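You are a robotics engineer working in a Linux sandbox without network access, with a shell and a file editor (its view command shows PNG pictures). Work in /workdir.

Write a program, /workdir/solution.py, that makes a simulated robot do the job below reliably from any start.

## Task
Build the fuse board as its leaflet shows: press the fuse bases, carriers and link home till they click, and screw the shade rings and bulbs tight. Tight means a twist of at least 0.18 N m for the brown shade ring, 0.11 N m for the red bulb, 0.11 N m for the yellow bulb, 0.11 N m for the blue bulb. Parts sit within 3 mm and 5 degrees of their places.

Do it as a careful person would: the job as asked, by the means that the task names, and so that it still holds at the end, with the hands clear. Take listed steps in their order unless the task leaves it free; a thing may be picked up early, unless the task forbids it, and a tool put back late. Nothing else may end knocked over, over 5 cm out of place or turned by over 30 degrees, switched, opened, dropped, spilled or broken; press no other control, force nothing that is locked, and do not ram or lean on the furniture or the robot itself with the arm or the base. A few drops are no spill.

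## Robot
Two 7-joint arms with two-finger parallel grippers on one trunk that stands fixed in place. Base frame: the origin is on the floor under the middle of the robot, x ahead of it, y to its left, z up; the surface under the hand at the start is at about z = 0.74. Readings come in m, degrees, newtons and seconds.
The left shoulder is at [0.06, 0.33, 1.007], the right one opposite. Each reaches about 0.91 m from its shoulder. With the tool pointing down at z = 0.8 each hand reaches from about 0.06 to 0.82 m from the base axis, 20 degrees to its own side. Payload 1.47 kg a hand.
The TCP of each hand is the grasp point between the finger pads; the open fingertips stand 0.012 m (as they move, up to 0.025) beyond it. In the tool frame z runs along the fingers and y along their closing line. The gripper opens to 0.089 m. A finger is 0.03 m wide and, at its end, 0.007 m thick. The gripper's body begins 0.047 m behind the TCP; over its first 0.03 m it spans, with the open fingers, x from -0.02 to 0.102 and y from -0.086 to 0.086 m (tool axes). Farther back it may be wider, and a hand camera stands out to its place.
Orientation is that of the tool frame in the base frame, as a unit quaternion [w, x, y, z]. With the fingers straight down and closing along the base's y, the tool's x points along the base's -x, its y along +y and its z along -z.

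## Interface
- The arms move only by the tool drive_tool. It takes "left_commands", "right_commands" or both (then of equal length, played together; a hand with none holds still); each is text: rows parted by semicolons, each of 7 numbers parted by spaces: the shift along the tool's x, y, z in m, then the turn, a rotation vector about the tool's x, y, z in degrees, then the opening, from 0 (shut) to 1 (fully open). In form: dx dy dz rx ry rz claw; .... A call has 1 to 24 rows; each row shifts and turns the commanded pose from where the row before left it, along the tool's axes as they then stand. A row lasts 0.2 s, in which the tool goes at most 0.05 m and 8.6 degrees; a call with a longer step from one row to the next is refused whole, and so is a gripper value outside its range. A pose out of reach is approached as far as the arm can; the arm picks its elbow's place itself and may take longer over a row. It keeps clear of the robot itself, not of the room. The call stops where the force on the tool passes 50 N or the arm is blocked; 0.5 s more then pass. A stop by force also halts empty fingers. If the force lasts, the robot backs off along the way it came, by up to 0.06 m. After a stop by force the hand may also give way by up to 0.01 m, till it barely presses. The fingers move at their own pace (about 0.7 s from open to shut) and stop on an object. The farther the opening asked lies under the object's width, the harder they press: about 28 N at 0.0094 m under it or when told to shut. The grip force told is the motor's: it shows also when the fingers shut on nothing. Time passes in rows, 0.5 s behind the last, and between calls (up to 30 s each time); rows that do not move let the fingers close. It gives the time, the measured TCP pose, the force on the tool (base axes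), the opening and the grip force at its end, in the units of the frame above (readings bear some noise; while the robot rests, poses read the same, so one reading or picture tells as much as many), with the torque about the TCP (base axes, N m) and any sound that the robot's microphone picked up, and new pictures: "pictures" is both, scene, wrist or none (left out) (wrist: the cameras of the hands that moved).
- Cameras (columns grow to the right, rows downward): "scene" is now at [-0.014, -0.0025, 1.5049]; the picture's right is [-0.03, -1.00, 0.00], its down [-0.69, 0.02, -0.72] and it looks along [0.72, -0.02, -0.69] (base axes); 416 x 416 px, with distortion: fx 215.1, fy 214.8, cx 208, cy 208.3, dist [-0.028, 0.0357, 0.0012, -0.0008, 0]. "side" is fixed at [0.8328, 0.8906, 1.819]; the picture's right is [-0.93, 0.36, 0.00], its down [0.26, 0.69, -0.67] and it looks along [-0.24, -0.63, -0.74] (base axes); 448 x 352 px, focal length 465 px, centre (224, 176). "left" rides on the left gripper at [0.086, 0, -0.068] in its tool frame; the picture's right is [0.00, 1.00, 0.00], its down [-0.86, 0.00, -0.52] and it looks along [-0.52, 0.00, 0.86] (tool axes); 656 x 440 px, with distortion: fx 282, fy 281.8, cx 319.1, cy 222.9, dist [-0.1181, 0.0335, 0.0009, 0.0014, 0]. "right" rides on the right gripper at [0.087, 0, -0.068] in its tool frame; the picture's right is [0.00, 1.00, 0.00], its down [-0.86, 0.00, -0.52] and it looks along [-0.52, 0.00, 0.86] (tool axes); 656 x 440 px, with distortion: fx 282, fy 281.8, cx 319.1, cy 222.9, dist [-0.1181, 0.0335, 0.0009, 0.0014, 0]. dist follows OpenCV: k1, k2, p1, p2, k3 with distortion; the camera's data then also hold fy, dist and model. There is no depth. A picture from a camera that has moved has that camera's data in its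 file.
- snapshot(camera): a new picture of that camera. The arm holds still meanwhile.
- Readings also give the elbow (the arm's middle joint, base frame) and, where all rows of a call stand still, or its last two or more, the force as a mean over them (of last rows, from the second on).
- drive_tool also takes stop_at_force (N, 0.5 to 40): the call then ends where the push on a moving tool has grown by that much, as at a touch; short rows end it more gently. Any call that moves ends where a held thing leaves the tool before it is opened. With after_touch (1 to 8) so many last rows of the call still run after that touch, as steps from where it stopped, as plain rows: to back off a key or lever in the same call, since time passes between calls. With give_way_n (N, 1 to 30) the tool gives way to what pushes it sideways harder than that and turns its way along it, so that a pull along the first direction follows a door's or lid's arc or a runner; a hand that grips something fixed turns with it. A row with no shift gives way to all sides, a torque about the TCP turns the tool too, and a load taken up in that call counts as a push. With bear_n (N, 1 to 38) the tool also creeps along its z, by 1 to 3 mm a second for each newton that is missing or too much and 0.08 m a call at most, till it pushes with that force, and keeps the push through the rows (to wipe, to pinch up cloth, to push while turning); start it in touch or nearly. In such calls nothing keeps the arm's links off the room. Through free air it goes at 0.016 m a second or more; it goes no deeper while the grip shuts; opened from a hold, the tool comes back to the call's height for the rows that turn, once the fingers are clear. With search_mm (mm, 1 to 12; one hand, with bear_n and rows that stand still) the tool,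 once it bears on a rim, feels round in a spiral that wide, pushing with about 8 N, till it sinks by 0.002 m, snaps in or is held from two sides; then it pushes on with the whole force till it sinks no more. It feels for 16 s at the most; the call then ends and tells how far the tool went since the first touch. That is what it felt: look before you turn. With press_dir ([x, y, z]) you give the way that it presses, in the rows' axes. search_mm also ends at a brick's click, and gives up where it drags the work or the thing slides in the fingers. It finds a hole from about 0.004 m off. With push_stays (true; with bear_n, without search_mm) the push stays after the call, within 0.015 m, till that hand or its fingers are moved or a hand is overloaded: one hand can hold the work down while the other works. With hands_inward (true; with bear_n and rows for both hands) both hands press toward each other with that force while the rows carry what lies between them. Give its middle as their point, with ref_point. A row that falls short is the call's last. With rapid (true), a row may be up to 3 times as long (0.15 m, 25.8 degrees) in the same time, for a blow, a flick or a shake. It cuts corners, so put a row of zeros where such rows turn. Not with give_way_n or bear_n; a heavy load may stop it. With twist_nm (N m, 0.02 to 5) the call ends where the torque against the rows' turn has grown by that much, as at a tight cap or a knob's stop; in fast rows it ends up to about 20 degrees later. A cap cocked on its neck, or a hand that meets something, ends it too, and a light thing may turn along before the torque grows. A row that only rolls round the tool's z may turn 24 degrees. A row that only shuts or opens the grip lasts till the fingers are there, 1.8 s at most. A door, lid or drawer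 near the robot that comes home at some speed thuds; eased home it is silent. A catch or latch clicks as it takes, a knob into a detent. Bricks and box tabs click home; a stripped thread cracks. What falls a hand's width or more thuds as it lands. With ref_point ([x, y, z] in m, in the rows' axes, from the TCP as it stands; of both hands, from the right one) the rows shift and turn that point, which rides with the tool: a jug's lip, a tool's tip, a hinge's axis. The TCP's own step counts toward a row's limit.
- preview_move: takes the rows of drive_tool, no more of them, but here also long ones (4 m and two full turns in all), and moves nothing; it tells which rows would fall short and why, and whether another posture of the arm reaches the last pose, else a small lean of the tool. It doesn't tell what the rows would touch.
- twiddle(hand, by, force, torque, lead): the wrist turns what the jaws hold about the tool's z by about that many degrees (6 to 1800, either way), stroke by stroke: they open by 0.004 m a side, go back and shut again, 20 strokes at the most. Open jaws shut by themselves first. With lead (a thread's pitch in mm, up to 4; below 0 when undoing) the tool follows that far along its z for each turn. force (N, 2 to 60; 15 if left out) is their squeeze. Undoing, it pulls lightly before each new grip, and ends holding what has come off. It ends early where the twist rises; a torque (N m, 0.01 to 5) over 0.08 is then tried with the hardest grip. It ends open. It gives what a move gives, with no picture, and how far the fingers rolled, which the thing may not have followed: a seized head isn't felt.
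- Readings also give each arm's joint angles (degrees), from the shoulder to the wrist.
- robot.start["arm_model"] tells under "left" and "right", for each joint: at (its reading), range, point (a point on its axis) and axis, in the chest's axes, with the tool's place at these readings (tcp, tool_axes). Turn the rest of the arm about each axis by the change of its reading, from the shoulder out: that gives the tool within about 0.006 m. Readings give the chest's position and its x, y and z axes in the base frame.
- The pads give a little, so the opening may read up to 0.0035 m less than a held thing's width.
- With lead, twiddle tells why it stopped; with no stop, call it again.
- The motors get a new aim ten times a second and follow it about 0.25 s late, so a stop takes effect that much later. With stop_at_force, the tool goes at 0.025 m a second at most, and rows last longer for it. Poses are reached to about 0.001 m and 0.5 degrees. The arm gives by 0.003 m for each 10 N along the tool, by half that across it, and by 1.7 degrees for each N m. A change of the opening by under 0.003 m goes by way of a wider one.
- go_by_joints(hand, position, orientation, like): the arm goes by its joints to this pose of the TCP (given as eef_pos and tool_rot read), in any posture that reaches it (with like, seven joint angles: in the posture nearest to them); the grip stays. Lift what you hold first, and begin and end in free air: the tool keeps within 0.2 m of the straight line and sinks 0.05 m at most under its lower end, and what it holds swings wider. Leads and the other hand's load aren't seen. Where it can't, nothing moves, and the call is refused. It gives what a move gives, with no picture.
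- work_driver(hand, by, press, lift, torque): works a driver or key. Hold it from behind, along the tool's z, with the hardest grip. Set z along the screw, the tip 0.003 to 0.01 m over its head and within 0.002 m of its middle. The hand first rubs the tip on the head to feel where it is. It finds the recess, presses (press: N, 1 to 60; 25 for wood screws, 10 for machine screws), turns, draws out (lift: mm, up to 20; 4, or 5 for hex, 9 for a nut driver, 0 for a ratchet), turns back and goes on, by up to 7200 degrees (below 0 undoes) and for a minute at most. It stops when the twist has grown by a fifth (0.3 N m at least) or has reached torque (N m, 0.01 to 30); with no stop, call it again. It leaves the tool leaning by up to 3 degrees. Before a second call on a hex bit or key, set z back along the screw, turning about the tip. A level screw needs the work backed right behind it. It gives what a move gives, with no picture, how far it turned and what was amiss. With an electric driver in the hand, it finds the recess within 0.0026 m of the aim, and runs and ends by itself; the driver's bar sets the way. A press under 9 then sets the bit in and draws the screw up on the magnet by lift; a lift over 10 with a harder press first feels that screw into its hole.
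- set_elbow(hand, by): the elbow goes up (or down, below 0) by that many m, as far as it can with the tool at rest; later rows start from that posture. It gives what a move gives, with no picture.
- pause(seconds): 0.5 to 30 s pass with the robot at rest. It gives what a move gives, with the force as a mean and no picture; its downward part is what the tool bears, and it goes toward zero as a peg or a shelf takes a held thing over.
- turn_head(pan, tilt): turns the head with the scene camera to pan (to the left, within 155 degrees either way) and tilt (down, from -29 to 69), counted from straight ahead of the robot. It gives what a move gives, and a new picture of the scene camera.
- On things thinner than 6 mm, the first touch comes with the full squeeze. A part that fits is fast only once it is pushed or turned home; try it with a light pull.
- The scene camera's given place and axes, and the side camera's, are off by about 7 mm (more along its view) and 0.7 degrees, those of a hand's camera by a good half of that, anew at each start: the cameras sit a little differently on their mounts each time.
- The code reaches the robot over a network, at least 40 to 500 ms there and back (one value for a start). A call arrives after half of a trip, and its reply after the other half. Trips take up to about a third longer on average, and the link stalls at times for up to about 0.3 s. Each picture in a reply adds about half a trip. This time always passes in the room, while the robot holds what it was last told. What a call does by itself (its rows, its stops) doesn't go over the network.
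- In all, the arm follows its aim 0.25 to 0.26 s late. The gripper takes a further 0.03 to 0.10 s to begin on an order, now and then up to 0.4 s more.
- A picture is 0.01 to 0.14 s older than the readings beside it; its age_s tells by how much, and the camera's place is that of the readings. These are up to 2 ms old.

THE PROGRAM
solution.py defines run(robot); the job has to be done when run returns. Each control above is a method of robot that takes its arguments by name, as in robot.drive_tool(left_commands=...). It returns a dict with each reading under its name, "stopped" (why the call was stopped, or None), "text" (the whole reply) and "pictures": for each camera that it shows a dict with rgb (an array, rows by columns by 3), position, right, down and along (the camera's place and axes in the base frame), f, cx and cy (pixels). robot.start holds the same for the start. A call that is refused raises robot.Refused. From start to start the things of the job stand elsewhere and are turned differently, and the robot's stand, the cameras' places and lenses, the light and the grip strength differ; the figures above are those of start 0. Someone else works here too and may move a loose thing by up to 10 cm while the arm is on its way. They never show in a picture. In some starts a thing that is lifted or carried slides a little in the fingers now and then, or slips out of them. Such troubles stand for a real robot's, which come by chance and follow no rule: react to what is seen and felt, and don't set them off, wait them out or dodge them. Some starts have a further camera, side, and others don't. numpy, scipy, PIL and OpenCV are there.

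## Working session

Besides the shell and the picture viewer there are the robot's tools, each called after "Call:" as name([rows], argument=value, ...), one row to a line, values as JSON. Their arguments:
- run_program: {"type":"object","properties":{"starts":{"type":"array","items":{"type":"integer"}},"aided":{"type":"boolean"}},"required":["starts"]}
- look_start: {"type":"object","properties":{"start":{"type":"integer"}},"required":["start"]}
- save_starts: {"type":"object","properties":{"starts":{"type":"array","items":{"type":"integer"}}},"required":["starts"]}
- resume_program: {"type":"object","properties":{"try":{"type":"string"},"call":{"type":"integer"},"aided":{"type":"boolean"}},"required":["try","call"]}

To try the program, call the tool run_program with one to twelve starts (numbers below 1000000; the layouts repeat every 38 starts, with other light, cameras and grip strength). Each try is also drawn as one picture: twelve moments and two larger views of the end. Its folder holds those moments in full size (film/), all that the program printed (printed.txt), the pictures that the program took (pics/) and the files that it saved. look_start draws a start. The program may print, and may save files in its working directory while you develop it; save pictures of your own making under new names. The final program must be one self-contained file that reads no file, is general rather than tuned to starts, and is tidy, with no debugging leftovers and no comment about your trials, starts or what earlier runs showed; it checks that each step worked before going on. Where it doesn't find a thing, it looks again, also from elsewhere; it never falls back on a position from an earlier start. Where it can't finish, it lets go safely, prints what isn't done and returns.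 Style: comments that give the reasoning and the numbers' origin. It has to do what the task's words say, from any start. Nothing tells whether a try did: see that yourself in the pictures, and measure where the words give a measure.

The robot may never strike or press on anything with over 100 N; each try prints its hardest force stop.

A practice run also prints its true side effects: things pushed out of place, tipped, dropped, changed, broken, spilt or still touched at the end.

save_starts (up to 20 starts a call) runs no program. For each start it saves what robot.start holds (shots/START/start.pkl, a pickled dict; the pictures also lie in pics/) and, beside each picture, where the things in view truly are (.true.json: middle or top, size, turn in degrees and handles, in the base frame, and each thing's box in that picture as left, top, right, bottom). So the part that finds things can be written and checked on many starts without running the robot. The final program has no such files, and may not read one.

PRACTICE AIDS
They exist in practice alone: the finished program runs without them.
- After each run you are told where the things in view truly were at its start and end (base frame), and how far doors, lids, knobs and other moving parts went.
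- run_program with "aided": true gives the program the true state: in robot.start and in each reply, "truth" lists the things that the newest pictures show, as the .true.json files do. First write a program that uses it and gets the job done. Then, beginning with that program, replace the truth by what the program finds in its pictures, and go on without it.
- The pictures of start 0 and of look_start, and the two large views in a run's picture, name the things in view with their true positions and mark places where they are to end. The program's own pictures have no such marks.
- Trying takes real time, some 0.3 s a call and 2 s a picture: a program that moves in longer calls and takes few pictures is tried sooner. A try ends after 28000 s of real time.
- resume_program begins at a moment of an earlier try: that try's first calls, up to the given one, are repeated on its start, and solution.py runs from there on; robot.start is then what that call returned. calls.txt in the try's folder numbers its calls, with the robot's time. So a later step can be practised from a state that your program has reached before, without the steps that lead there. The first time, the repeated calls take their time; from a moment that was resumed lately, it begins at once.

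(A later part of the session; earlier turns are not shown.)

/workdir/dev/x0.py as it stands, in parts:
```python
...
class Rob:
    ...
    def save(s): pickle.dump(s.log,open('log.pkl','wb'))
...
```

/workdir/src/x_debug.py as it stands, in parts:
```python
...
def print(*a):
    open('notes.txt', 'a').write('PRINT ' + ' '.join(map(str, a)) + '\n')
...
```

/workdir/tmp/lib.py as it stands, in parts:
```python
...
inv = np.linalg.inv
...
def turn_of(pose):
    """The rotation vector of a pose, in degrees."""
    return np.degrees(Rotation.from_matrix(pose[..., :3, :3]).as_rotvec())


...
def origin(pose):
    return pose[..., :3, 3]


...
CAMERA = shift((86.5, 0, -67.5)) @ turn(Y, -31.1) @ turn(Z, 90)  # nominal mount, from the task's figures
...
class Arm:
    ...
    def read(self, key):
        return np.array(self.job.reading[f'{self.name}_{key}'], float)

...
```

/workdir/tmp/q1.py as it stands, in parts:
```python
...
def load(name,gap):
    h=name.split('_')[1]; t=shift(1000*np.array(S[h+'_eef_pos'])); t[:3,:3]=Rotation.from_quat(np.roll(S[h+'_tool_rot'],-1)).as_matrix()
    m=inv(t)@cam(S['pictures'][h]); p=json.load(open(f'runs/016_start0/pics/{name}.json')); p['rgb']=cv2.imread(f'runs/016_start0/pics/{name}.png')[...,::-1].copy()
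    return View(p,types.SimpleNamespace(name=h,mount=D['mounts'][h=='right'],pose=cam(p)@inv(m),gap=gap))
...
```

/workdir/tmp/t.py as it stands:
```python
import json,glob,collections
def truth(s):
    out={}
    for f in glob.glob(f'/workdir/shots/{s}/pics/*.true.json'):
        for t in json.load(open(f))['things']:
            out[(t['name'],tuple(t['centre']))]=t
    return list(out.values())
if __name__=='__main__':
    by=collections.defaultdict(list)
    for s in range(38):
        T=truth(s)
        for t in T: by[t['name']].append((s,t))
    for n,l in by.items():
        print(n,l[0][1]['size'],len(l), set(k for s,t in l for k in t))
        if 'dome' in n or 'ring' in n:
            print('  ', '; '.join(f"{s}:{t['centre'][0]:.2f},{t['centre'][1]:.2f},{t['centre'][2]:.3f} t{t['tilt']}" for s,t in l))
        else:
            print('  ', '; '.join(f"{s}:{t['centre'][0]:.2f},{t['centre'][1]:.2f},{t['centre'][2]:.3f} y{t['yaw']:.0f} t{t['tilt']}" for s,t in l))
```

```bash
cd /workdir && sed -n 1,12p runs/047_start191789/notes.txt; echo ...; sed -n 72,104p runs/047_start191789/notes.txt; sed -n 378,428p runs/047_start191789/replies.txt | sed -E "s/\| (left|right) joints allow[^|]*//" | cut -c1-330
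```

```text
PRINT Looking again: the board was not found
112 board 0.92 [-1.85  1.83 -7.27] -0.76
112 found large fuse base 0.86 [507.59 218.98 760.86] 18.31
112 found red bulb 0.68 [ 721.35 -424.66  777.01] 0.00
112 found yellow bulb 0.82 [ 520.57 -349.85  776.79] 0.00
112 found blue bulb 0.75 [845.12 -30.49 788.87] 0.00
112 found medium fuse base 0.70 [522.04  89.87 753.24] 0.00
112 found medium fuse carrier 0.80 [792.05 357.42 771.18] 0.00
112 found small fuse carrier 0.70 [602.05 266.74 764.52] 106.49
112 found lamp dome 0.74 [ 600.34 -448.18  751.86] 0.00
112 found lamp dome 0.68 [516.09 -55.23 757.99] 12.90
112 found shade ring 0.72 [ 670.19 -305.94  758.81] 0.00
...
PRINT medium fuse carrier: clicked
266 move small fuse carrier left 52.00 46.49 60.00 True 10.37 0.00
270 confirm 0.63 (0.41 0.13)
273 gap 0.00
278 grip 0.57 [-0.3   0.07 -0.38] [-0.03  0.06  0.02]
280 down [ 0.   -0.78  0.95]
282 move small fuse carrier right 14.00 46.22 0.00 False 1.76 0.00
288 confirm 0.66 (1.12 0.28)
291 gap -0.40
296 grip 0.50 [-0.75  0.04 -0.56] [ 0.03  0.68 -0.01]
298 lowered [ 0.23 -0.38  9.25] [ 0.4 -1.6 -0.8]
299 pressed 18 [640.2 -63.6 842.1] False [-0.2 -0.8 -0.3]
300 pressed 30 [641.7 -63.9 837.1] False [-2.4 -0.5  1.2]
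PRINT Trying again: the small fuse carrier did not go in
301 replan False 3.00
304 grip 0.61 [ 0.75  0.04 -5.15] [ 0.02  3.59 -0.01]
307 grip 0.57 [ 0.08  0.03 -0.12] [ 0.02 -0.08 -0.01]
309 lowered [ 0.09  0.03 11.68] [ 0.4 -0.8 -0.1]
310 searched [ 4.19 -0.57  2.48] False
311 pressed 18 [643.9 -64.2 838.4] False [-1.5 -0.4  1.2]
312 pressed 30 [644.  -63.8 838. ] False [-1.4 -1.3  1.5]
PRINT Trying again: the small fuse carrier did not go in
313 replan False 6.01
316 grip 0.65 [-0.08  0.02 -0.12] [ 0.01 -0.16 -0.01]
318 lowered [ 0.89 -0.49 11.8 ] [ 0.1 -0.4  0.4]
319 searched [ 3.99 -0.79  2.7 ] True
325 board 0.74 [ 0.83 -0.03  0.  ] -0.02
PRINT small fuse carrier: clicked
325 move lamp dome left 57.20 3.18 10.00 False 0.43 0.00
331 confirm 0.72 (0.28 0.20)
334 gap -1.10
340 grip 0.63 [ 0.4   0.07 -2.25] [ 0.03  0.34 -0.  ]
343 lowered [ 1.31 -1.07 18.3 ] [-0.5  0.2  0.2]
294 go_by_joints {'hand': 'right'} time_s: 580.6
295 pause {'seconds': 0.5} time_s: 582.0
296 snapshot {'camera': 'right'} taken
297 drive_tool {'stop_at_force': 4} time_s: 584.7 
      way [  0.97  -0.32 -13.15] n 1 err [-1.07  0.62 -0.15] [ 0.15 -0.22  0.09] F [-1.2  0.  -0.1] T [0.03 0.04 0.  ] gap 13.6
298 drive_tool {'stop_at_force': 3} time_s: 587.3 | stopped in row 8 (right hand): the force on the tool changed by as much as was asked; the commanded pose now lies on the row's line, as far along as the tool got
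      way [  1.07  -0.62 -26.85] n 1 err [ 0.23 -0.38 21.75] [ 0.03 -0.22  0.09] F [ 0.4 -1.6 -0.8] T [-0.01 -0.06 -0.04] gap 13.6
299 drive_tool {'stop_at_force': 18} time_s: 590.7 | heard: snap, pop | stopped in row 12 (right hand): the force on the tool changed by as much as was asked; the commanded pose now lies on the row's line, as far along as the tool got
      way [  0.   0. -35.] n 1 err [ 1.1  0.7 26.6] [ 0.23  0.   -0.  ] F [-0.2 -0.8 -0.3] T [ 0.   -0.05  0.02] gap 13.6
300 drive_tool {'stop_at_force': 30} time_s: 594.5 | stopped in row 14 (right hand): the force on the tool changed by as much as was asked; the commanded pose now lies on the row's line, as far along as the tool got
      way [  0.   0. -35.] n 1 err [ 1.5 -0.3 30. ] [-0.11 -0.46 -0.  ] F [-2.4 -0.5  1.2] T [-0.01  0.   -0.01] gap 13.6
301 drive_tool {'stop_at_force': 15} time_s: 598.6 
      way [-2.83 -0.02 31.15] n 1 err [-0.67  0.22 -0.85] [ 0.26 -0.22 -0.02] F [-1.3  0.5  0. ] T [-0.01  0.    0.01] gap 13.6
302 drive_tool {} time_s: 599.9 
      way [ 0.67 -0.22  0.85] n 1 err [-0.77  0.12 -1.15] [ 0.26 -0.22 -0.02] F [ 0.3 -0.7 -0.6] T [ 0.   -0.02  0.02] gap 13.6
303 pause {'seconds': 0.5} time_s: 601.3
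304 snapshot {'camera': 'right'} taken
305 drive_tool {} time_s: 603.3 
      way [ 1.53 -0.08 -4.06] n 1 err [ 0.17  0.38 -0.34] [ 0.17 -0.03  0.1 ] F [ 1.   0.1 -0.4] T [-0.04  0.02  0.03] gap 13.6
306 pause {'seconds': 0.5} time_s: 604.7
307 snapshot {'camera': 'right'} taken
308 drive_tool {'stop_at_force': 4} time_s: 607.4 
      way [ -0.19  -0.13 -11.18] n 1 err [ 0.49  0.03 -1.52] [0.19 0.06 0.11] F [ 0.1  0.  -1. ] T [-0.01 -0.02 -0.01] gap 13.6
309 drive_tool {'stop_at_force': 3} time_s: 609.5 | stopped in row 6 (right hand): the force on the tool changed by as much as was asked; the commanded pose now lies on the row's line, as far along as the tool got
      way [ -0.49  -0.03 -25.48] n 1 err [ 0.09  0.03 24.18] [0.19 0.06 0.11] F [ 0.4 -0.8 -0.1] T [-0.01 -0.01 -0.03] gap 13.6
310 drive_tool {'bear_n': 12, 'press_dir': [0.0739682301438399, 0.0021473420888055038, 0.9972582864290181], 'search_mm': 3} time_s: 618.8 | the right tool went since the first touch: [0.0042, -0.0007, -0.0092] | stopped in row 2 (right hand): it sank and bears again, or is held from two sides; the commanded pose is now the measu
      way [0. 0. 0.] n 2 err [ 4.1 -0.6 -9.2] [ 0.22 -1.49 -0.24] F [ 0.5  0.3 -0.3] T [-0.02 -0.02  0.02] gap 13.6
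311 drive_tool {'stop_at_force': 18} time_s: 621.2 | stopped in row 7 (right hand): the force on the tool changed by as much as was asked; the commanded pose now lies on the row's line, as far along as the tool got
      way [  0.   0. -35.] n 1 err [ 0.2  0.2 35. ] [-0. -0. -0.] F [-1.5 -0.4  1.2] T [-0.03  0.04  0.  ] gap 13.6
312 drive_tool {'stop_at_force': 30} time_s: 624.2 | stopped in row 10 (right hand): the force on the tool changed by as much as was asked; the commanded pose now lies on the row's line, as far along as the tool got
      way [  0.   0. -35.] n 1 err [ 0.1  0.4 34.6] [-0. -0. -0.] F [-1.4 -1.3  1.5] T [-0.03  0.04  0.  ] gap 13.6
313 drive_tool {'stop_at_force': 15} time_s: 627.7 
      way [-4.49 -0.03 24.92] n 1 err [ 0.69 -0.87 -1.32] [ 0.41 -0.17 -0.13] F [ 0.1  0.7 -0.9] T [-0.06  0.02 -0.01] gap 13.6
314 drive_tool {} time_s: 635.8 
      way [-0.69  0.87  1.32] n 1 err [ 0.59 -0.97 -1.42] [ 0.41 -0.17 -0.13] F [ 0.4  0.  -0.6] T [ 0.   -0.02  0.01] gap 13.6
315 pause {'seconds': 0.5} time_s: 637.2
316 snapshot {'camera': 'right'} taken
317 drive_tool {'stop_at_force': 4} time_s: 639.9 
      way [ -0.59   0.99 -11.2 ] n 1 err [ 0.59 -0.49 -1.3 ] [ 0.43 -0.02 -0.01] F [ 0.6  0.8 -1.5] T [ 0.02 -0.02 -0.01] gap 13.6
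318 drive_tool {'stop_at_force': 3} time_s: 641.9 | stopped in row 5 (right hand): the force on the tool changed by as much as was asked; the commanded pose now lies on the row's line, as far along as the tool got
      way [ -0.59   0.49 -25.7 ] n 1 err [ 0.89 -0.49 24.3 ] [ 0.43 -0.13 -0.12] F [ 0.1 -0.4  0.4] T [ 0.05 -0.04  0.  ] gap 13.6
319 drive_tool {'bear_n': 12, 'press_dir': [0.06798870257795, 0.005999003168642648, 0.9976680551580018], 'search_mm': 3} time_s: 648.8 | the right tool went since the first touch: [0.0035, -0.0004, -0.0089] | heard: snap | stopped in row 2 (right hand): it sank and bears again, or is held from two sides; the commanded pose is no
      way [0. 0. 0.] n 2 err [ 3.1 -0.3 -9.1] [ 0.8  -0.81  0.08] F [-0.7 -0.1  0.6] T [-0.05 -0.04  0.05] gap 13.6
320 drive_tool {} time_s: 650.2 
      way [0. 0. 0.] n 1 err [ 0.  -0.2  0. ] [-0. -0.  0.] F [-1.2 -0.3  0.8] T [-0.02  0.    0.02] gap 21.4
321 drive_tool {} time_s: 652.1 
      way [ 2.7  -1.   49.92] n 1 err [0.5  0.4  0.68] [-0. -0.  0.] F [ 0.1  0.5 -0.3] T [0.01 0.02 0.  ] gap 21.4
322 go_by_joints {'hand': 'right'} time_s: 653.3
323 go_by_joints {'hand': 'right'} time_s: 656.4
324 pause {'seconds': 0.5} time_s: 657.8
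325 snapshot {'camera': 'right'} taken
```

```bash
cd /workdir && sed -n 1,60p runs/047_start191789/replies.txt | sed -E "s/\| (left|right) joints allow[^|]*//" | cut -c1-130 | grep -v -E 'go_by|pause'; ls runs/047_start191789/pics | grep png | head -30 | tr '\n' ' '; grep -n "def fit_board" -A42 solution.py; grep -n "def spot_board" -A30 solution.py
```

```text
9 snapshot {'camera': 'left'} taken
12 snapshot {'camera': 'left'} taken
15 snapshot {'camera': 'left'} taken
18 snapshot {'camera': 'left'} taken
22 snapshot {'camera': 'right'} taken
25 snapshot {'camera': 'right'} taken
28 snapshot {'camera': 'right'} taken
31 snapshot {'camera': 'right'} taken
32 turn_head {'pan': 0, 'tilt': 45} time_s: 70.7
41 snapshot {'camera': 'left'} taken
44 snapshot {'camera': 'left'} taken
47 snapshot {'camera': 'left'} taken
50 snapshot {'camera': 'left'} taken
54 snapshot {'camera': 'right'} taken
57 snapshot {'camera': 'right'} taken
60 snapshot {'camera': 'right'} taken
000_left.png 000_right.png 000_scene.png 000_side.png 013_left.png 017_left.png 020_left.png 024_left.png 030_right.png 034_right.png 037_right.png 041_right.png 042_scene.png 054_left.png 058_left.png 061_left.png 065_left.png 071_right.png 074_right.png 078_right.png 081_right.png 085_right.png 089_right.png 092_right.png 096_right.png 099_right.png 103_right.png 106_right.png 110_right.png 114_left.png 706:def fit_board(views, board, radii, terrain, arms=()):
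707-    """Fits the board's pose, and the camera mounts of the given arms, to the board's print and rim.
708-    Returns the pose and the share of the edge points that then lie within 0.7 pixels."""
709-    for radius in radii:
710-        rows, offsets, tried = [], [], 0
711-        for view, (edges, lines) in itertools.product(views, ((PRINTED_LINES, True), (BOARD_EDGES, False))):
712-            edges = carried(board, edges)
713-            edges = edges[view.sees(edges[:, :3]) & in_sight(view, edges[:, :3], terrain)]
714-            if len(edges) < 5:
715-                continue
716-            slopes, offset, strength = view.match(edges, radius, lines)
717-            row = np.zeros((len(edges), 4 + 6 * len(arms)))
718-            row[:, :3], row[:, 3] = slopes, np.radians(np.cross(edges[:, :3] - origin(board), slopes)[:, 2])
719-            if view.arm in arms:
720-                at, camera = 4 + 6 * arms.index(view.arm), view.camera
721-                row[:, at:at + 3] = -slopes @ camera[:3, :3]
722-                row[:, at + 3:at + 6] = -np.radians(np.cross(edges[:, :3] - origin(camera), slopes) @ camera[:3, :3])
723-            rows.append(row[strength > 5])  # grey levels; anything weaker may be grain
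724-            offsets.append(offset[strength > 5])
725-            tried += len(edges)
726-        if tried < 40:
727-            return board, 0.0
728-        # A hand camera sits some 2 mm and 0.5 degrees off its nominal mount. The board's height does not change.
729-        prior = np.array([0.1, 0.1, 0.5 if arms else 1e3, 1] + [0.5, 0.5, 0.5, 2, 2, 2] * len(arms))
730-        step, rest = solve_robustly(rows, offsets, max(radius / 6, 0.35), prior, 0)
731-        board = shift(step[:3]) @ board @ turn(Z, step[3])
732-        for arm, change in zip(arms, step[4:].reshape(-1, 6)):
733-            arm.mount = arm.mount @ shift(change[:3]) @ turn(change[3:])
734-    return board, np.sum(abs(rest) < 0.7) / tried
735-
736-
737-def carried(pose, edges):
738-    return np.hstack([moved(pose, edges[:, :3]), edges[:, 3:6] @ pose[:3, :3].T])
739-
740-
741-def in_sight(view, points, terrain):
742-    """Which points have nothing of the terrain between them and the camera."""
743-    rays = points[:, None] + unit(origin(view.camera) - points)[:, None] * np.arange(4, 130, 4)[:, None]
744-    return terrain.above(rays, 0).min(1) > -1
745-
746-
747-# ---------------------------------------------------------------- finding parts
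748-
674:def spot_board(view, centre, reach, cell):
675-    """Slides a colour sketch of the board over the picture, redrawn as if seen from above at the
676-    board's height. Returns how well it matches (up to 1) and the board's pose."""
677-    def spread(half_x, half_y):
678-        xs, ys = np.arange(-half_x, half_x + 1, cell), np.arange(-half_y, half_y + 1, cell)
679-        return grid(xs, ys, [0]).reshape(len(xs), len(ys), 3)
680-
681-    ground, patch = spread(135 + reach, 200 + reach) + centre, spread(135, 200)
682-    rgb = np.log(sample(view.rgb, view.project(ground)) + np.float32(8))
683-    tint = (rgb[..., [0, 2]] - rgb[..., [1]]) * view.sees(ground)[..., None]
684-    best = -1, None
685-    for yaw in np.arange(-24, 25, 2):
686-        x, y, _ = np.moveaxis(moved(turn(Z, -yaw), patch), -1, 0)
687-        # The tints, as logs of red/green and blue/green, of the brown board, the green mat, the tabs and the holders.
688-        sketch = np.where(((abs(x) < 100) & (abs(y) < 155))[..., None], (0.55, -0.5), (-0.45, -0.15))
689-        for column, tab in zip(COLUMNS.values(), ((1.3, 0), (0.15, -1.4), (-0.6, 0.6))):
690-            sketch[(abs(x - TAB_ROW) < 6) & (abs(y - column) < 14)] = tab
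691-            sketch[np.hypot(x - LAMP_ROW, y - column) < 24] = 0.2, -0.1
692-        scores = cv2.matchTemplate(tint.astype(np.float32), sketch.astype(np.float32), cv2.TM_CCOEFF_NORMED)
693-        at = np.unravel_index(scores.argmax(), scores.shape)
694-        if scores[at] > best[0]:
695-            best = scores[at], shift(ground[at] - patch[0, 0]) @ turn(Z, yaw)
696-    return best
697-
698-
699-# The outlines printed round the fuse bases' places; the board's rim and its coloured tabs.
700-PRINTED_LINES = np.vstack([rectangle((FUSE_ROW, y, 0), *half, 8) for y, half in
701-                           zip(COLUMNS.values(), ((42.7, 19.75), (34.65, 16.26), (27.67, 13.14)))])
702-BOARD_EDGES = np.vstack([rectangle((0, 0, 0), 100, 155, 10)] +
703-                        [rectangle((TAB_ROW, y, 0), 6.2, 14.2, 5) for y in COLUMNS.values()])
704-
```

```bash
cd /workdir && ls runs/046_start191789/pics | grep png | head -14 | tr '\n' ' '; python3 - <<'E'
from PIL import Image
import glob
def row(run, n):
    fs=[f for f in sorted(glob.glob(f'/workdir/runs/{run}_start191789/pics/*.png')) if not f.split('/')[-1].startswith('000')][:n]
    return fs
fs=row('047',8)+row('046',4)
W=Image.new('RGB',(4*400,3*270))
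for i,f in enumerate(fs): W.paste(Image.open(f).convert('RGB').resize((400,268)),((i%4)*400,(i//4)*270))
W.save('/workdir/tmp/cal191789.png')
E
```

```text
000_left.png 000_right.png 000_scene.png 000_side.png 012_left.png 016_left.png 019_left.png 023_left.png 029_right.png 033_right.png 036_right.png 040_right.png 044_right.png 048_right.png 
```

View /workdir/tmp/cal191789.png

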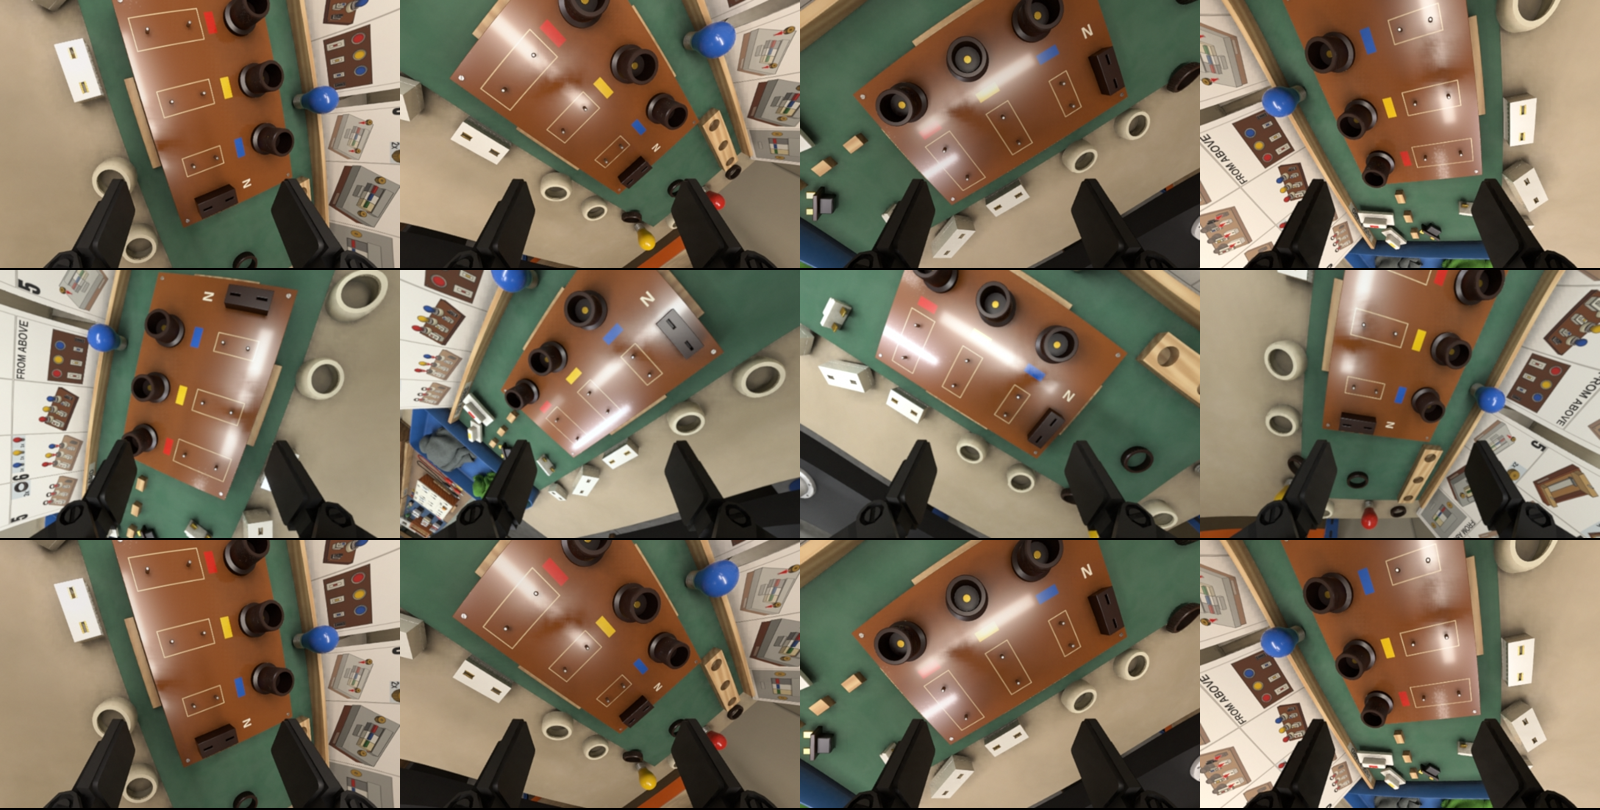

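```bash
cd /workdir && ls tmp/*.py | tr '\n' ' '; grep -l "v{" tmp/*.py; grep -l "\.pk" tmp/*.py | tr '\n' ' '; grep -n "class View" -A75 solution.py; grep -n "def solve_robustly" -A22 solution.py
```

```text
tmp/a1.py tmp/a2.py tmp/a3.py tmp/a4.py tmp/a5.py tmp/a6.py tmp/a7.py tmp/a8.py tmp/a9.py tmp/b.py tmp/c1.py tmp/c2.py tmp/c3.py tmp/c4.py tmp/cal.py tmp/cal2.py tmp/cal3.py tmp/cal4.py tmp/cal5.py tmp/d1.py tmp/d2.py tmp/d3.py tmp/e.py tmp/e1.py tmp/e2.py tmp/e3.py tmp/ed.py tmp/f.py tmp/fake.py tmp/final_A.py tmp/final_B.py tmp/g.py tmp/g2.py tmp/g3.py tmp/g4.py tmp/g5.py tmp/k.py tmp/k2.py tmp/k3.py tmp/k4.py tmp/ld.py tmp/lib.py tmp/lib_old.py tmp/m.py tmp/o.py tmp/p1.py tmp/p2.py tmp/p3.py tmp/p4.py tmp/pp.py tmp/q1.py tmp/q2.py tmp/q3.py tmp/q4.py tmp/q5.py tmp/q6.py tmp/q7.py tmp/r1.py tmp/r2.py tmp/r2a.py tmp/r3.py tmp/s1.py tmp/s2.py tmp/s3.py tmp/t.py tmp/t1.py tmp/t2.py tmp/t3.py tmp/t4.py tmp/t5.py tmp/v.py tmp/x_pop.py tmp/ld.py
tmp/a1.py tmp/a2.py tmp/a3.py tmp/a4.py tmp/a5.py tmp/a6.py tmp/a7.py tmp/a8.py tmp/a9.py tmp/b.py tmp/c1.py tmp/c2.py tmp/c3.py tmp/cal.py tmp/cal3.py tmp/d1.py tmp/d2.py tmp/d3.py tmp/f.py tmp/fake.py tmp/g.py tmp/g2.py tmp/g3.py tmp/g4.py tmp/g5.py tmp/k.py tmp/k2.py tmp/k3.py tmp/k4.py tmp/ld.py tmp/m.py tmp/o.py tmp/p1.py tmp/p2.py tmp/p3.py tmp/q1.py tmp/q3.py tmp/q4.py tmp/q5.py tmp/q6.py tmp/r1.py tmp/r2.py tmp/r2a.py tmp/s1.py tmp/s2.py tmp/s3.py tmp/t2.py tmp/t4.py tmp/t5.py tmp/x_pop.py 513:class View:
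514-    """A picture with its camera. A hand camera's place is the tool's reading times the arm's mount."""
515-
516-    def __init__(self, picture, arm=None):
517-        self.rgb, self.arm = picture['rgb'], arm
518-        self.focal = np.array([picture['f'], picture.get('fy', picture['f'])])
519-        self.centre = np.array([picture['cx'], picture['cy']])
520-        self.distortion = np.array(picture.get('dist', np.zeros(5)), float)
521-        self.hidden = np.zeros(self.rgb.shape[:2], np.uint8)
522-        self.labels = self.floor = self.plain = None  # set by classify
523-        if arm is None:
524-            self.fixed = shift(1000 * np.array(picture['position']))
525-            self.fixed[:3, :3] = np.column_stack([picture['right'], picture['down'], picture['along']])
526-        else:
527-            self.tool, self.gap = arm.pose, arm.gap
528-            self.hide_hand()
529-
530-    @property
531-    def camera(self):
532-        return self.fixed if self.arm is None else self.tool @ self.arm.mount
533-
534-    def hide_hand(self):
535-        """Masks the hand. What lies between the pads is hidden only by the links and the body above them."""
536-        inner, end = self.gap / 2, tip(self.gap)
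537-        boxes = [(-16, 16, inner - 8, inner + 22, end - 58, end - 38),  # links
538-                 (-10, 10, inner, inner + 50, end - 80, end - 48),
539-                 (-20, 37, 0, 55, -60, -46),  # body
540-                 (-16, 16, inner - 0.3, inner + 8, end - 39, end + 0.5),  # pad and rib
541-                 (-10, 10, inner, inner + 14, end - 45, end - 10)]
542-        self.hidden[:3] = self.hidden[-3:] = self.hidden[:, :3] = self.hidden[:, -3:] = 1
543-        for (index, box), side in itertools.product(enumerate(boxes), (1, -1)):
544-            points = grid(*[np.linspace(box[i], box[i + 1], 4) for i in (0, 2, 4)]) * (1, side, 1)
545-            mask = np.zeros_like(self.hidden)
546-            cv2.fillConvexPoly(mask, hull_of(self.project(moved(self.tool, points))), 2 if index > 2 else 1)
547-            self.hidden |= mask
548-        self.hidden = sum(cv2.dilate(self.hidden & bit, np.ones((5, 5), np.uint8)) for bit in (1, 2))
549-
550-    def project(self, points):
551-        camera = self.camera
552-        local = (points - origin(camera)) @ camera[:3, :3]
553-        flat = local[..., :2] / np.maximum(local[..., 2:], 1)
554-        k1, k2, p1, p2, _ = self.distortion
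555-        r2 = np.minimum(dot(flat, flat), 4)[..., None]
556-        skew = (flat @ (p2, p1))[..., None]
557-        return (flat * (1 + k1 * r2 + k2 * r2 ** 2 + 2 * skew) + r2 * (p2, p1)) * self.focal + self.centre
558-
559-    def sees(self, points):
560-        hidden = sample(self.hidden, self.project(points), cv2.INTER_NEAREST)
561-        between = self.arm is not None and abs((points - origin(self.tool)) @ self.tool[:3, 1]) < self.gap / 2 + 0.7
562-        return (hidden == 0) | (hidden == 2) & between
563-
564-    def backdrop(self, bench):
565-        """For each pixel, the surface of the bare bench that it would show, and that surface's height."""
566-        rows, columns = self.hidden.shape
567-        lens = np.array([[self.focal[0], 0, self.centre[0]], [0, self.focal[1], self.centre[1]], [0, 0, 1]])
568-        pixels = grid(np.arange(0.5, rows, 2), np.arange(0.5, columns, 2))[:, None, ::-1]
569-        flat = cv2.undistortPointsIter(pixels, lens, self.distortion, None, None, (cv2.TERM_CRITERIA_COUNT, 12, 0))
570-        camera = bench.to_board @ self.camera
571-        rays = np.c_[flat[:, 0], np.ones(len(flat))] @ camera[:3, :3].T
572-        slopes = np.float32(rays[:, 1::-1] / np.maximum(-rays[:, 2:], 0.01)).reshape(rows // 2, columns // 2, 2)
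573-        surface, height = np.zeros(slopes.shape[:2], np.uint8), np.zeros(slopes.shape[:2], np.int8)
574-        for z in range(int(TABLE_TOP), 48, 3):  # from the bottom up, so that the highest hit stays
575-            cells = slopes * np.float32(camera[2, 3] - z) + np.float32(camera[1::-1, 3] - bench.LOW[::-1] - 0.5)
576-            hit = cv2.remap(bench.heights[0], cells, None, cv2.INTER_NEAREST, borderValue=TABLE_TOP) >= z - 1
577-            surface[hit], height[hit] = cv2.remap(bench.surfaces, cells, None, cv2.INTER_NEAREST)[hit], z
578-        surface[cv2.morphologyEx(surface, cv2.MORPH_GRADIENT, np.ones((3, 3), np.uint8)) > 0] = UNKNOWN
579-        return (cv2.resize(plan, (columns, rows), interpolation=cv2.INTER_NEAREST) for plan in (surface, height))
580-
581-    def classify(self, bench):
582-        """Sorts the pixels by colour. Ratios of the channels do not change with shading, and taking them
583-        against the table's removes the camera's cast; the limits lie midway between the measured classes."""
584-        surface, self.floor = self.backdrop(bench)
585-        surface[self.hidden > 0] = UNKNOWN
586-        red, green, blue = np.moveaxis(np.log(cv2.GaussianBlur(self.rgb, (0, 0), 0.8) + np.float32(8)), -1, 0)
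587-        colour = np.dstack([red - green, blue - green, green])
588-        as_table = (colour - (surface == MAT)[..., None] * np.float32(MAT_COLOUR))[::4, ::4]
662:def solve_robustly(rows, offsets, scale, prior, back):
663-    """Least squares on lists of row blocks that discounts outliers beyond `scale` pixels. `prior` holds
664-    the inverse spreads of the unknowns, and `back` the step that would lead to their expected values."""
665-    rows, offsets = np.vstack(rows), np.concatenate(offsets)
666-    step = np.zeros(rows.shape[1])
667-    for softness in (4, 2, 1, 1):
668-        weights = 1 / (1 + ((offsets - rows @ step) / (scale * softness)) ** 2)
669-        normal = (rows.T * weights) @ rows + np.diag(prior ** 2)
670-        step = np.linalg.solve(normal, (rows.T * weights) @ offsets + prior ** 2 * back)
671-    return step, offsets - rows @ step
672-
673-
674-def spot_board(view, centre, reach, cell):
675-    """Slides a colour sketch of the board over the picture, redrawn as if seen from above at the
676-    board's height. Returns how well it matches (up to 1) and the board's pose."""
677-    def spread(half_x, half_y):
678-        xs, ys = np.arange(-half_x, half_x + 1, cell), np.arange(-half_y, half_y + 1, cell)
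679-        return grid(xs, ys, [0]).reshape(len(xs), len(ys), 3)
680-
681-    ground, patch = spread(135 + reach, 200 + reach) + centre, spread(135, 200)
682-    rgb = np.log(sample(view.rgb, view.project(ground)) + np.float32(8))
683-    tint = (rgb[..., [0, 2]] - rgb[..., [1]]) * view.sees(ground)[..., None]
684-    best = -1, None
```

```bash
cd /workdir && cat tmp/ld.py; echo ------; cat tmp/fake.py | head -50; ls runs/047_start191789/v*.pk | head -0; ls runs | sed 's/_start.*//' | sort | uniq -c | tr '\n' ' '; for d in runs/*; do [ -f $d/notes.txt ] && echo $d $(head -3 $d/notes.txt | grep -m1 -E 'board') ; done | tail -90
```

```text
import pickle,time,sys,types
np.set_printoptions(suppress=True,precision=2,linewidth=170)
def load_views(f):
    D=pickle.load(open(f,'rb')); arms={h:types.SimpleNamespace(name=h,mount=m) for h,m in D['mounts'].items()}; V=[]
    for d in D['views']:
        a=arms[d['hand']]; a.pose=d['tool']; a.gap=d['gap']; p=dict(d['pic']); p['rgb']=cv2.imdecode(p['png'],1); V.append(View(p,a))
    return D['board'],V
def mosaic(ims,nc,f='tmp/a.png',w=None):
    ims=[np.ascontiguousarray(i[...,::-1]) for i in ims]
    if w: ims=[cv2.resize(i,(w,w*i.shape[0]//i.shape[1]),interpolation=cv2.INTER_AREA) for i in ims]
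    while len(ims)%nc: ims.append(ims[0]*0)
    cv2.imwrite(f,np.vstack([np.hstack(ims[i:i+nc]) for i in range(0,len(ims),nc)]))
PAL=np.array([[60,60,60],[255,255,255],[120,0,160],[150,150,200],[255,0,0],[255,220,0],[0,80,255],[0,110,60],[150,120,70]],np.uint8)
sys.path.insert(0,'/workdir/tmp')
from t import truth
def match_truth(part,T):
    c=[t for t in T if t['name'].endswith(part.kind.name)]
    t=min(c,key=lambda t:length(1000*np.array(t['centre'])-origin(part.pose)))
    return origin(part.pose)-1000*np.array(t['centre']), lean(part.pose), t['tilt']
def crop(v,shape,pose,half=55,z=3,labels=False,draw=True):
    c=np.round(v.project(origin(pose))).astype(int); src=PAL[v.labels] if labels else v.rgb
    M=np.float32([[z,0,z*(half-c[0])+(z-1)/2],[0,z,z*(half-c[1])+(z-1)/2]]); im=cv2.warpAffine(src,M,(2*half*z,2*half*z),flags=cv2.INTER_NEAREST if labels else cv2.INTER_CUBIC)
    if draw:
        e=carried(pose,shape.outline(moved(inv(pose),origin(v.camera)[None])[0])); sl,off,st=v.match(e,2)
        for p,o,k in zip(v.project(e[:,:3]),off,st):
            q=M@np.r_[p,1]; cv2.circle(im,(int(round(q[0])),int(round(q[1]))),1,(0,255,0) if abs(o)<0.8 and k>4 else (255,0,255),-1)
    return im
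def kind_of(t,K):
    return next(k for k in K if t['name'].endswith(k.name))
def true_pose(t): return shift(1000*np.array(t['centre']))@turn(Z,t['yaw'])
def load_v(run,n):
    import glob
    d=pickle.load(open(glob.glob(f'/workdir/runs/{run}*/v{n}.pk')[0],'rb'))
    a=types.SimpleNamespace(name=d['hand'],mount=d['mount'],pose=d['tool'],gap=d['gap'],table_colour=d['colour']); p=dict(d['pic']); p['rgb']=cv2.imdecode(p['png'],1)
    v=View(p,a); v.d=d; return v
def zoom(v,shape,pose,half=110,z=2,radius=2,labels=False):
    c=np.round(v.project(origin(pose))).astype(int); src=PAL[v.labels] if labels else v.rgb
    M=np.float32([[z,0,z*(half-c[0])+(z-1)/2],[0,z,z*(half*.7-c[1])+(z-1)/2]]); im=cv2.warpAffine(src,M,(int(2*half*z),int(1.4*half*z)),flags=cv2.INTER_NEAREST if labels else cv2.INTER_CUBIC)
    e=carried(pose,shape.outline(moved(inv(pose),origin(v.camera)[None])[0])); e=e[v.sees(e[:,:3])]
    if len(e):
        sl,off,st=v.match(e,radius)
        for p,o,k in zip(v.project(e[:,:3]),off,st):
            q=M@np.r_[p,1]; cv2.circle(im,(int(round(q[0])),int(round(q[1]))),1,(0,255,0) if abs(o)<0.8 and k>4 else (255,0,255),-1)
    return im
------
class Fake:
    """kinematic stand-in for the robot"""
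    class Refused(Exception): pass
    def __init__(s,n):
        s.start=pickle.load(open(f'shots/{n}/start.pkl','rb')); s.r=dict(s.start); s.r['stopped']=None; s.log=[]
        s.ch={h:Chain(s.start['arm_model'][h],np.array(s.start['chest position'])) for h in ('left','right')}
    def go_by_joints(s,hand,position,orientation,like):
        q0=np.array(s.r[hand+'_joint angles']); T,H=s.ch[hand].forward(np.linspace(q0,like,20)); s.log.append((hand,q0,np.array(like),origin(T),H))
        s.r=dict(s.r); s.r[hand+'_joint angles']=like; s.r[hand+'_eef_pos']=position; s.r[hand+'_tool_rot']=orientation; return s.r
    def pause(s,seconds): return s.r
    def snapshot(s,camera): return s.start if False else dict(pictures=s.start['pictures'])
      1 003       1 004       4 005       1 006       1 007       1 008       1 009       1 010       1 011       4 012       1 013       6 014      12 015       1 016       4 017       1 018       1 019       1 020       1 021       1 022       6 023       9 024       9 025       1 026       1 027       9 028       9 029       9 030       9 031       9 032       9 033       6 034       5 035       1 036       1 037       1 038       1 039       1 040       1 041       3 043       1 044       9 045       9 046       2 047 runs/016_start0
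runs/017_start0
runs/017_start3
runs/017_start5
runs/017_start6
runs/021_start0
runs/022_start3
runs/023_start0
runs/023_start12
runs/023_start27
runs/023_start3
runs/023_start5
runs/023_start6
runs/024_start1 80 board 0.93 [0.05 0.03 0.03] 0.18
runs/024_start10 80 board 0.93 [-0.03 0.08 -0.12] 0.09
runs/024_start11 80 board 0.95 [ 0.07 0.02 -0.09] -0.15
runs/024_start13 80 board 0.95 [-0.06 0.05 0.1 ] -0.02
runs/024_start2 80 board 0.95 [-0.02 -0.01 0.05] -0.14
runs/024_start4 80 board 0.95 [-0.01 -0.04 0.02] -0.09
runs/024_start7 80 board 0.95 [-0.04 -0.04 -0.07] -0.12
runs/024_start8 80 board 0.95 [ 0.09 0.07 -0.11] 0.31
runs/024_start9 81 board 0.97 [-0.07 0.01 0.41] 0.16
runs/025_start13 80 board 0.94 [ 0.06 0.07 -0.13] -0.00
runs/025_start14 80 board 0.96 [0.04 0.01 0.05] 0.20
runs/025_start15 80 board 0.93 [ 0.05 0.05 -0.26] 0.19
runs/025_start16 80 board 0.97 [-0.05 0.03 0.05] -0.01
runs/025_start17 80 board 0.94 [-0.02 0.02 -0.03] -0.04
runs/025_start18 80 board 0.94 [ 0.01 -0.07 0.16] 0.26
runs/025_start19 80 board 0.94 [-0.01 -0.02 -0.13] -0.03
runs/025_start20 80 board 0.95 [ 0.02 -0.08 0.07] -0.17
runs/025_start21 80 board 0.93 [-0.07 -0.03 0.29] -0.13
runs/026_start20
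runs/027_start20 804 board 0.80 [-0.42 -0.16 -0. ] 0.02
runs/028_start17 80 board 0.92 [ 0.08 0.05 -0.16] 0.03
runs/028_start22 80 board 0.93 [ 0.07 -0.01 -0.19] -0.06
runs/028_start23 80 board 0.95 [-0.02 0.03 0.01] -0.05
runs/028_start24 80 board 0.94 [-0.1 -0.03 0.33] -0.03
runs/028_start25 80 board 0.95 [-0.08 0.04 0.21] 0.14
runs/028_start26 80 board 0.93 [-0.02 0.11 -0.01] 0.10
runs/028_start27 81 board 0.95 [ 0.02 -0.09 0.04] -0.02
runs/028_start28 80 board 0.95 [-0.05 -0.05 0.25] -0.25
runs/028_start29 80 board 0.93 [ 0.08 -0. -0.23] 0.01
runs/029_start25 80 board 0.94 [-0.04 -0.04 0.18] -0.05
runs/029_start26 80 board 0.95 [-0.13 0.08 0.26] 0.12
runs/029_start30 80 board 0.93 [-0.02 0.04 0.16] 0.29
runs/029_start31 80 board 0.94 [ 0.03 -0.07 0.12] -0.19
runs/029_start32 80 board 0.95 [-0.06 0.04 0.21] -0.11
runs/029_start33 80 board 0.94 [ 0.03 0.08 -0.14] 0.02
runs/029_start34 80 board 0.94 [ 0.07 0.07 -0.01] 0.19
runs/029_start35 80 board 0.94 [-0.06 0.09 0.14] 0.16
runs/029_start36 80 board 0.97 [ 0. -0.08 0.1 ] -0.14
runs/030_start0 80 board 0.95 [-0.04 -0.06 0.2 ] 0.03
runs/030_start10 80 board 0.94 [-0.04 0. 0.35] 0.15
runs/030_start12 80 board 0.95 [-0.01 0.03 0.02] -0.03
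runs/030_start13 80 board 0.95 [ 0.04 0.09 -0.07] 0.21
runs/030_start20 80 board 0.95 [-0.03 -0.06 0.11] -0.23
runs/030_start3 80 board 0.93 [-0.06 -0.07 0.05] -0.19
runs/030_start37 80 board 0.96 [-0. -0. -0.02] -0.01
runs/030_start5 80 board 0.95 [-0.03 -0.06 0.24] -0.09
runs/030_start6 80 board 0.93 [ 0.1 -0.05 -0.36] -0.24
runs/043_start23 80 board 0.95 [ 0.06 -0.01 -0.25] 0.03
runs/043_start570200 80 board 0.94 [ 0.01 0.04 -0.12] -0.09
runs/043_start71779 80 board 0.94 [ 0.03 0.08 -0.17] 0.14
runs/044_start71779
runs/047_start191789 PRINT Looking again: the board was not found
runs/047_start572925 80 board 0.95 [ 0.03 -0.02 -0.15] -0.10
```

```bash
cd /workdir && cat > tmp/c5.py <<'E'
exec(open('/workdir/tmp/lib.py').read()); exec(open('/workdir/tmp/ld.py').read())
import glob,re
run=sys.argv[1]
ns=sorted(int(re.findall(r'v(\d+)\.pk',f)[0]) for f in glob.glob(f'/workdir/runs/{run}/v*.pk'))
for n in ns[:18]:
    d=pickle.load(open(f'/workdir/runs/{run}/v{n}.pk','rb'))
    m=inv(CAMERA)@d['mount']
    print(n,d['hand'],origin(d['board']),turn_of(d['board'])[2].round(2),'mount',origin(m),turn_of(m))
d=pickle.load(open(f'/workdir/runs/{run}/v{ns[40]}.pk','rb'));m=inv(CAMERA)@d['mount']
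print('late',d['hand'],origin(d['board']),turn_of(d['board'])[2].round(2),'mount',origin(m),turn_of(m))
E
python3 tmp/c5.py 047_start191789; python3 tmp/c5.py 047_start572925
```

```text
9 left [668.  -4. 782.] 0.0 mount [-0.  0.  0.] [ 0. -0.  0.]
12 left [694.  -4. 782.] 0.0 mount [-0.  0.  0.] [ 0. -0.  0.]
15 left [694.  -4. 782.] 0.0 mount [-0.  0.  0.] [ 0. -0.  0.]
18 left [694.  -4. 782.] 0.0 mount [-0.  0.  0.] [ 0. -0.  0.]
22 right [688.35   0.53 798.15] 4.21 mount [-0.  0.  0.] [ 0. -0.  0.]
25 right [688.35   0.53 798.15] 4.21 mount [-0.  0.  0.] [ 0. -0.  0.]
28 right [688.35   0.53 798.15] 4.21 mount [-0.  0.  0.] [ 0. -0.  0.]
31 right [688.35   0.53 798.15] 4.21 mount [-0.  0.  0.] [ 0. -0.  0.]
41 left [668.  -4. 782.] 0.0 mount [-0.  0.  0.] [ 0. -0.  0.]
44 left [694.  -4. 782.] 0.0 mount [-0.  0.  0.] [ 0. -0.  0.]
47 left [694.  -4. 782.] 0.0 mount [-0.  0.  0.] [ 0. -0.  0.]
50 left [694.  -4. 782.] 0.0 mount [-0.  0.  0.] [ 0. -0.  0.]
54 right [688.76  -0.46 796.91] 2.41 mount [-0.  0.  0.] [ 0. -0.  0.]
57 right [688.76  -0.46 796.91] 2.41 mount [-0.  0.  0.] [ 0. -0.  0.]
60 right [688.76  -0.46 796.91] 2.41 mount [-0.  0.  0.] [ 0. -0.  0.]
63 right [688.76  -0.46 796.91] 2.41 mount [-0.  0.  0.] [ 0. -0.  0.]
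66 right [684.89   3.36 789.17] 0.8 mount [  7.69   1.64 -10.  ] [-0.09 -1.   -1.55]
69 right [684.89   3.36 789.17] 0.8 mount [  7.69   1.64 -10.  ] [-0.09 -1.   -1.55]
late left [682.77   4.71 781.9 ] 0.05 mount [-4.87 -3.03  9.26] [ 0.02 -0.19 -0.  ]
9 left [560.   0. 782.] 0.0 mount [-0.  0.  0.] [ 0. -0.  0.]
12 left [586.   4. 782.] 0.0 mount [-0.  0.  0.] [ 0. -0.  0.]
15 left [586.   4. 782.] 0.0 mount [-0.  0.  0.] [ 0. -0.  0.]
18 left [586.   4. 782.] 0.0 mount [-0.  0.  0.] [ 0. -0.  0.]
22 right [582.96   5.21 781.48] 0.01 mount [-0.  0.  0.] [ 0. -0.  0.]
25 right [582.96   5.21 781.48] 0.01 mount [-0.  0.  0.] [ 0. -0.  0.]
28 right [582.96   5.21 781.48] 0.01 mount [-0.  0.  0.] [ 0. -0.  0.]
31 right [582.96   5.21 781.48] 0.01 mount [-0.  0.  0.] [ 0. -0.  0.]
34 right [582.91   5.16 781.99] 0.1 mount [ 2.35  0.93 -4.53] [0.13 0.45 0.08]
37 right [582.91   5.16 781.99] 0.1 mount [ 2.35  0.93 -4.53] [0.13 0.45 0.08]
40 right [582.91   5.16 781.99] 0.1 mount [ 2.35  0.93 -4.53] [0.13 0.45 0.08]
43 right [582.91   5.16 781.99] 0.1 mount [ 2.35  0.93 -4.53] [0.13 0.45 0.08]
46 right [582.91   5.16 781.99] 0.1 mount [ 2.35  0.93 -4.53] [0.13 0.45 0.08]
49 right [582.91   5.16 781.99] 0.1 mount [ 2.35  0.93 -4.53] [0.13 0.45 0.08]
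52 right [582.91   5.16 781.99] 0.1 mount [ 2.35  0.93 -4.53] [0.13 0.45 0.08]
55 right [582.91   5.16 781.99] 0.1 mount [ 2.35  0.93 -4.53] [0.13 0.45 0.08]
59 left [582.91   5.16 781.99] 0.1 mount [-2.61  1.66  3.31] [ 0.19  0.43 -0.6 ]
62 left [582.91   5.16 781.99] 0.1 mount [-2.61  1.66  3.31] [ 0.19  0.43 -0.6 ]
late left [583.49   4.87 781.84] -0.11 mount [-2.4   1.24  3.57] [ 0.12  0.35 -0.49]
```

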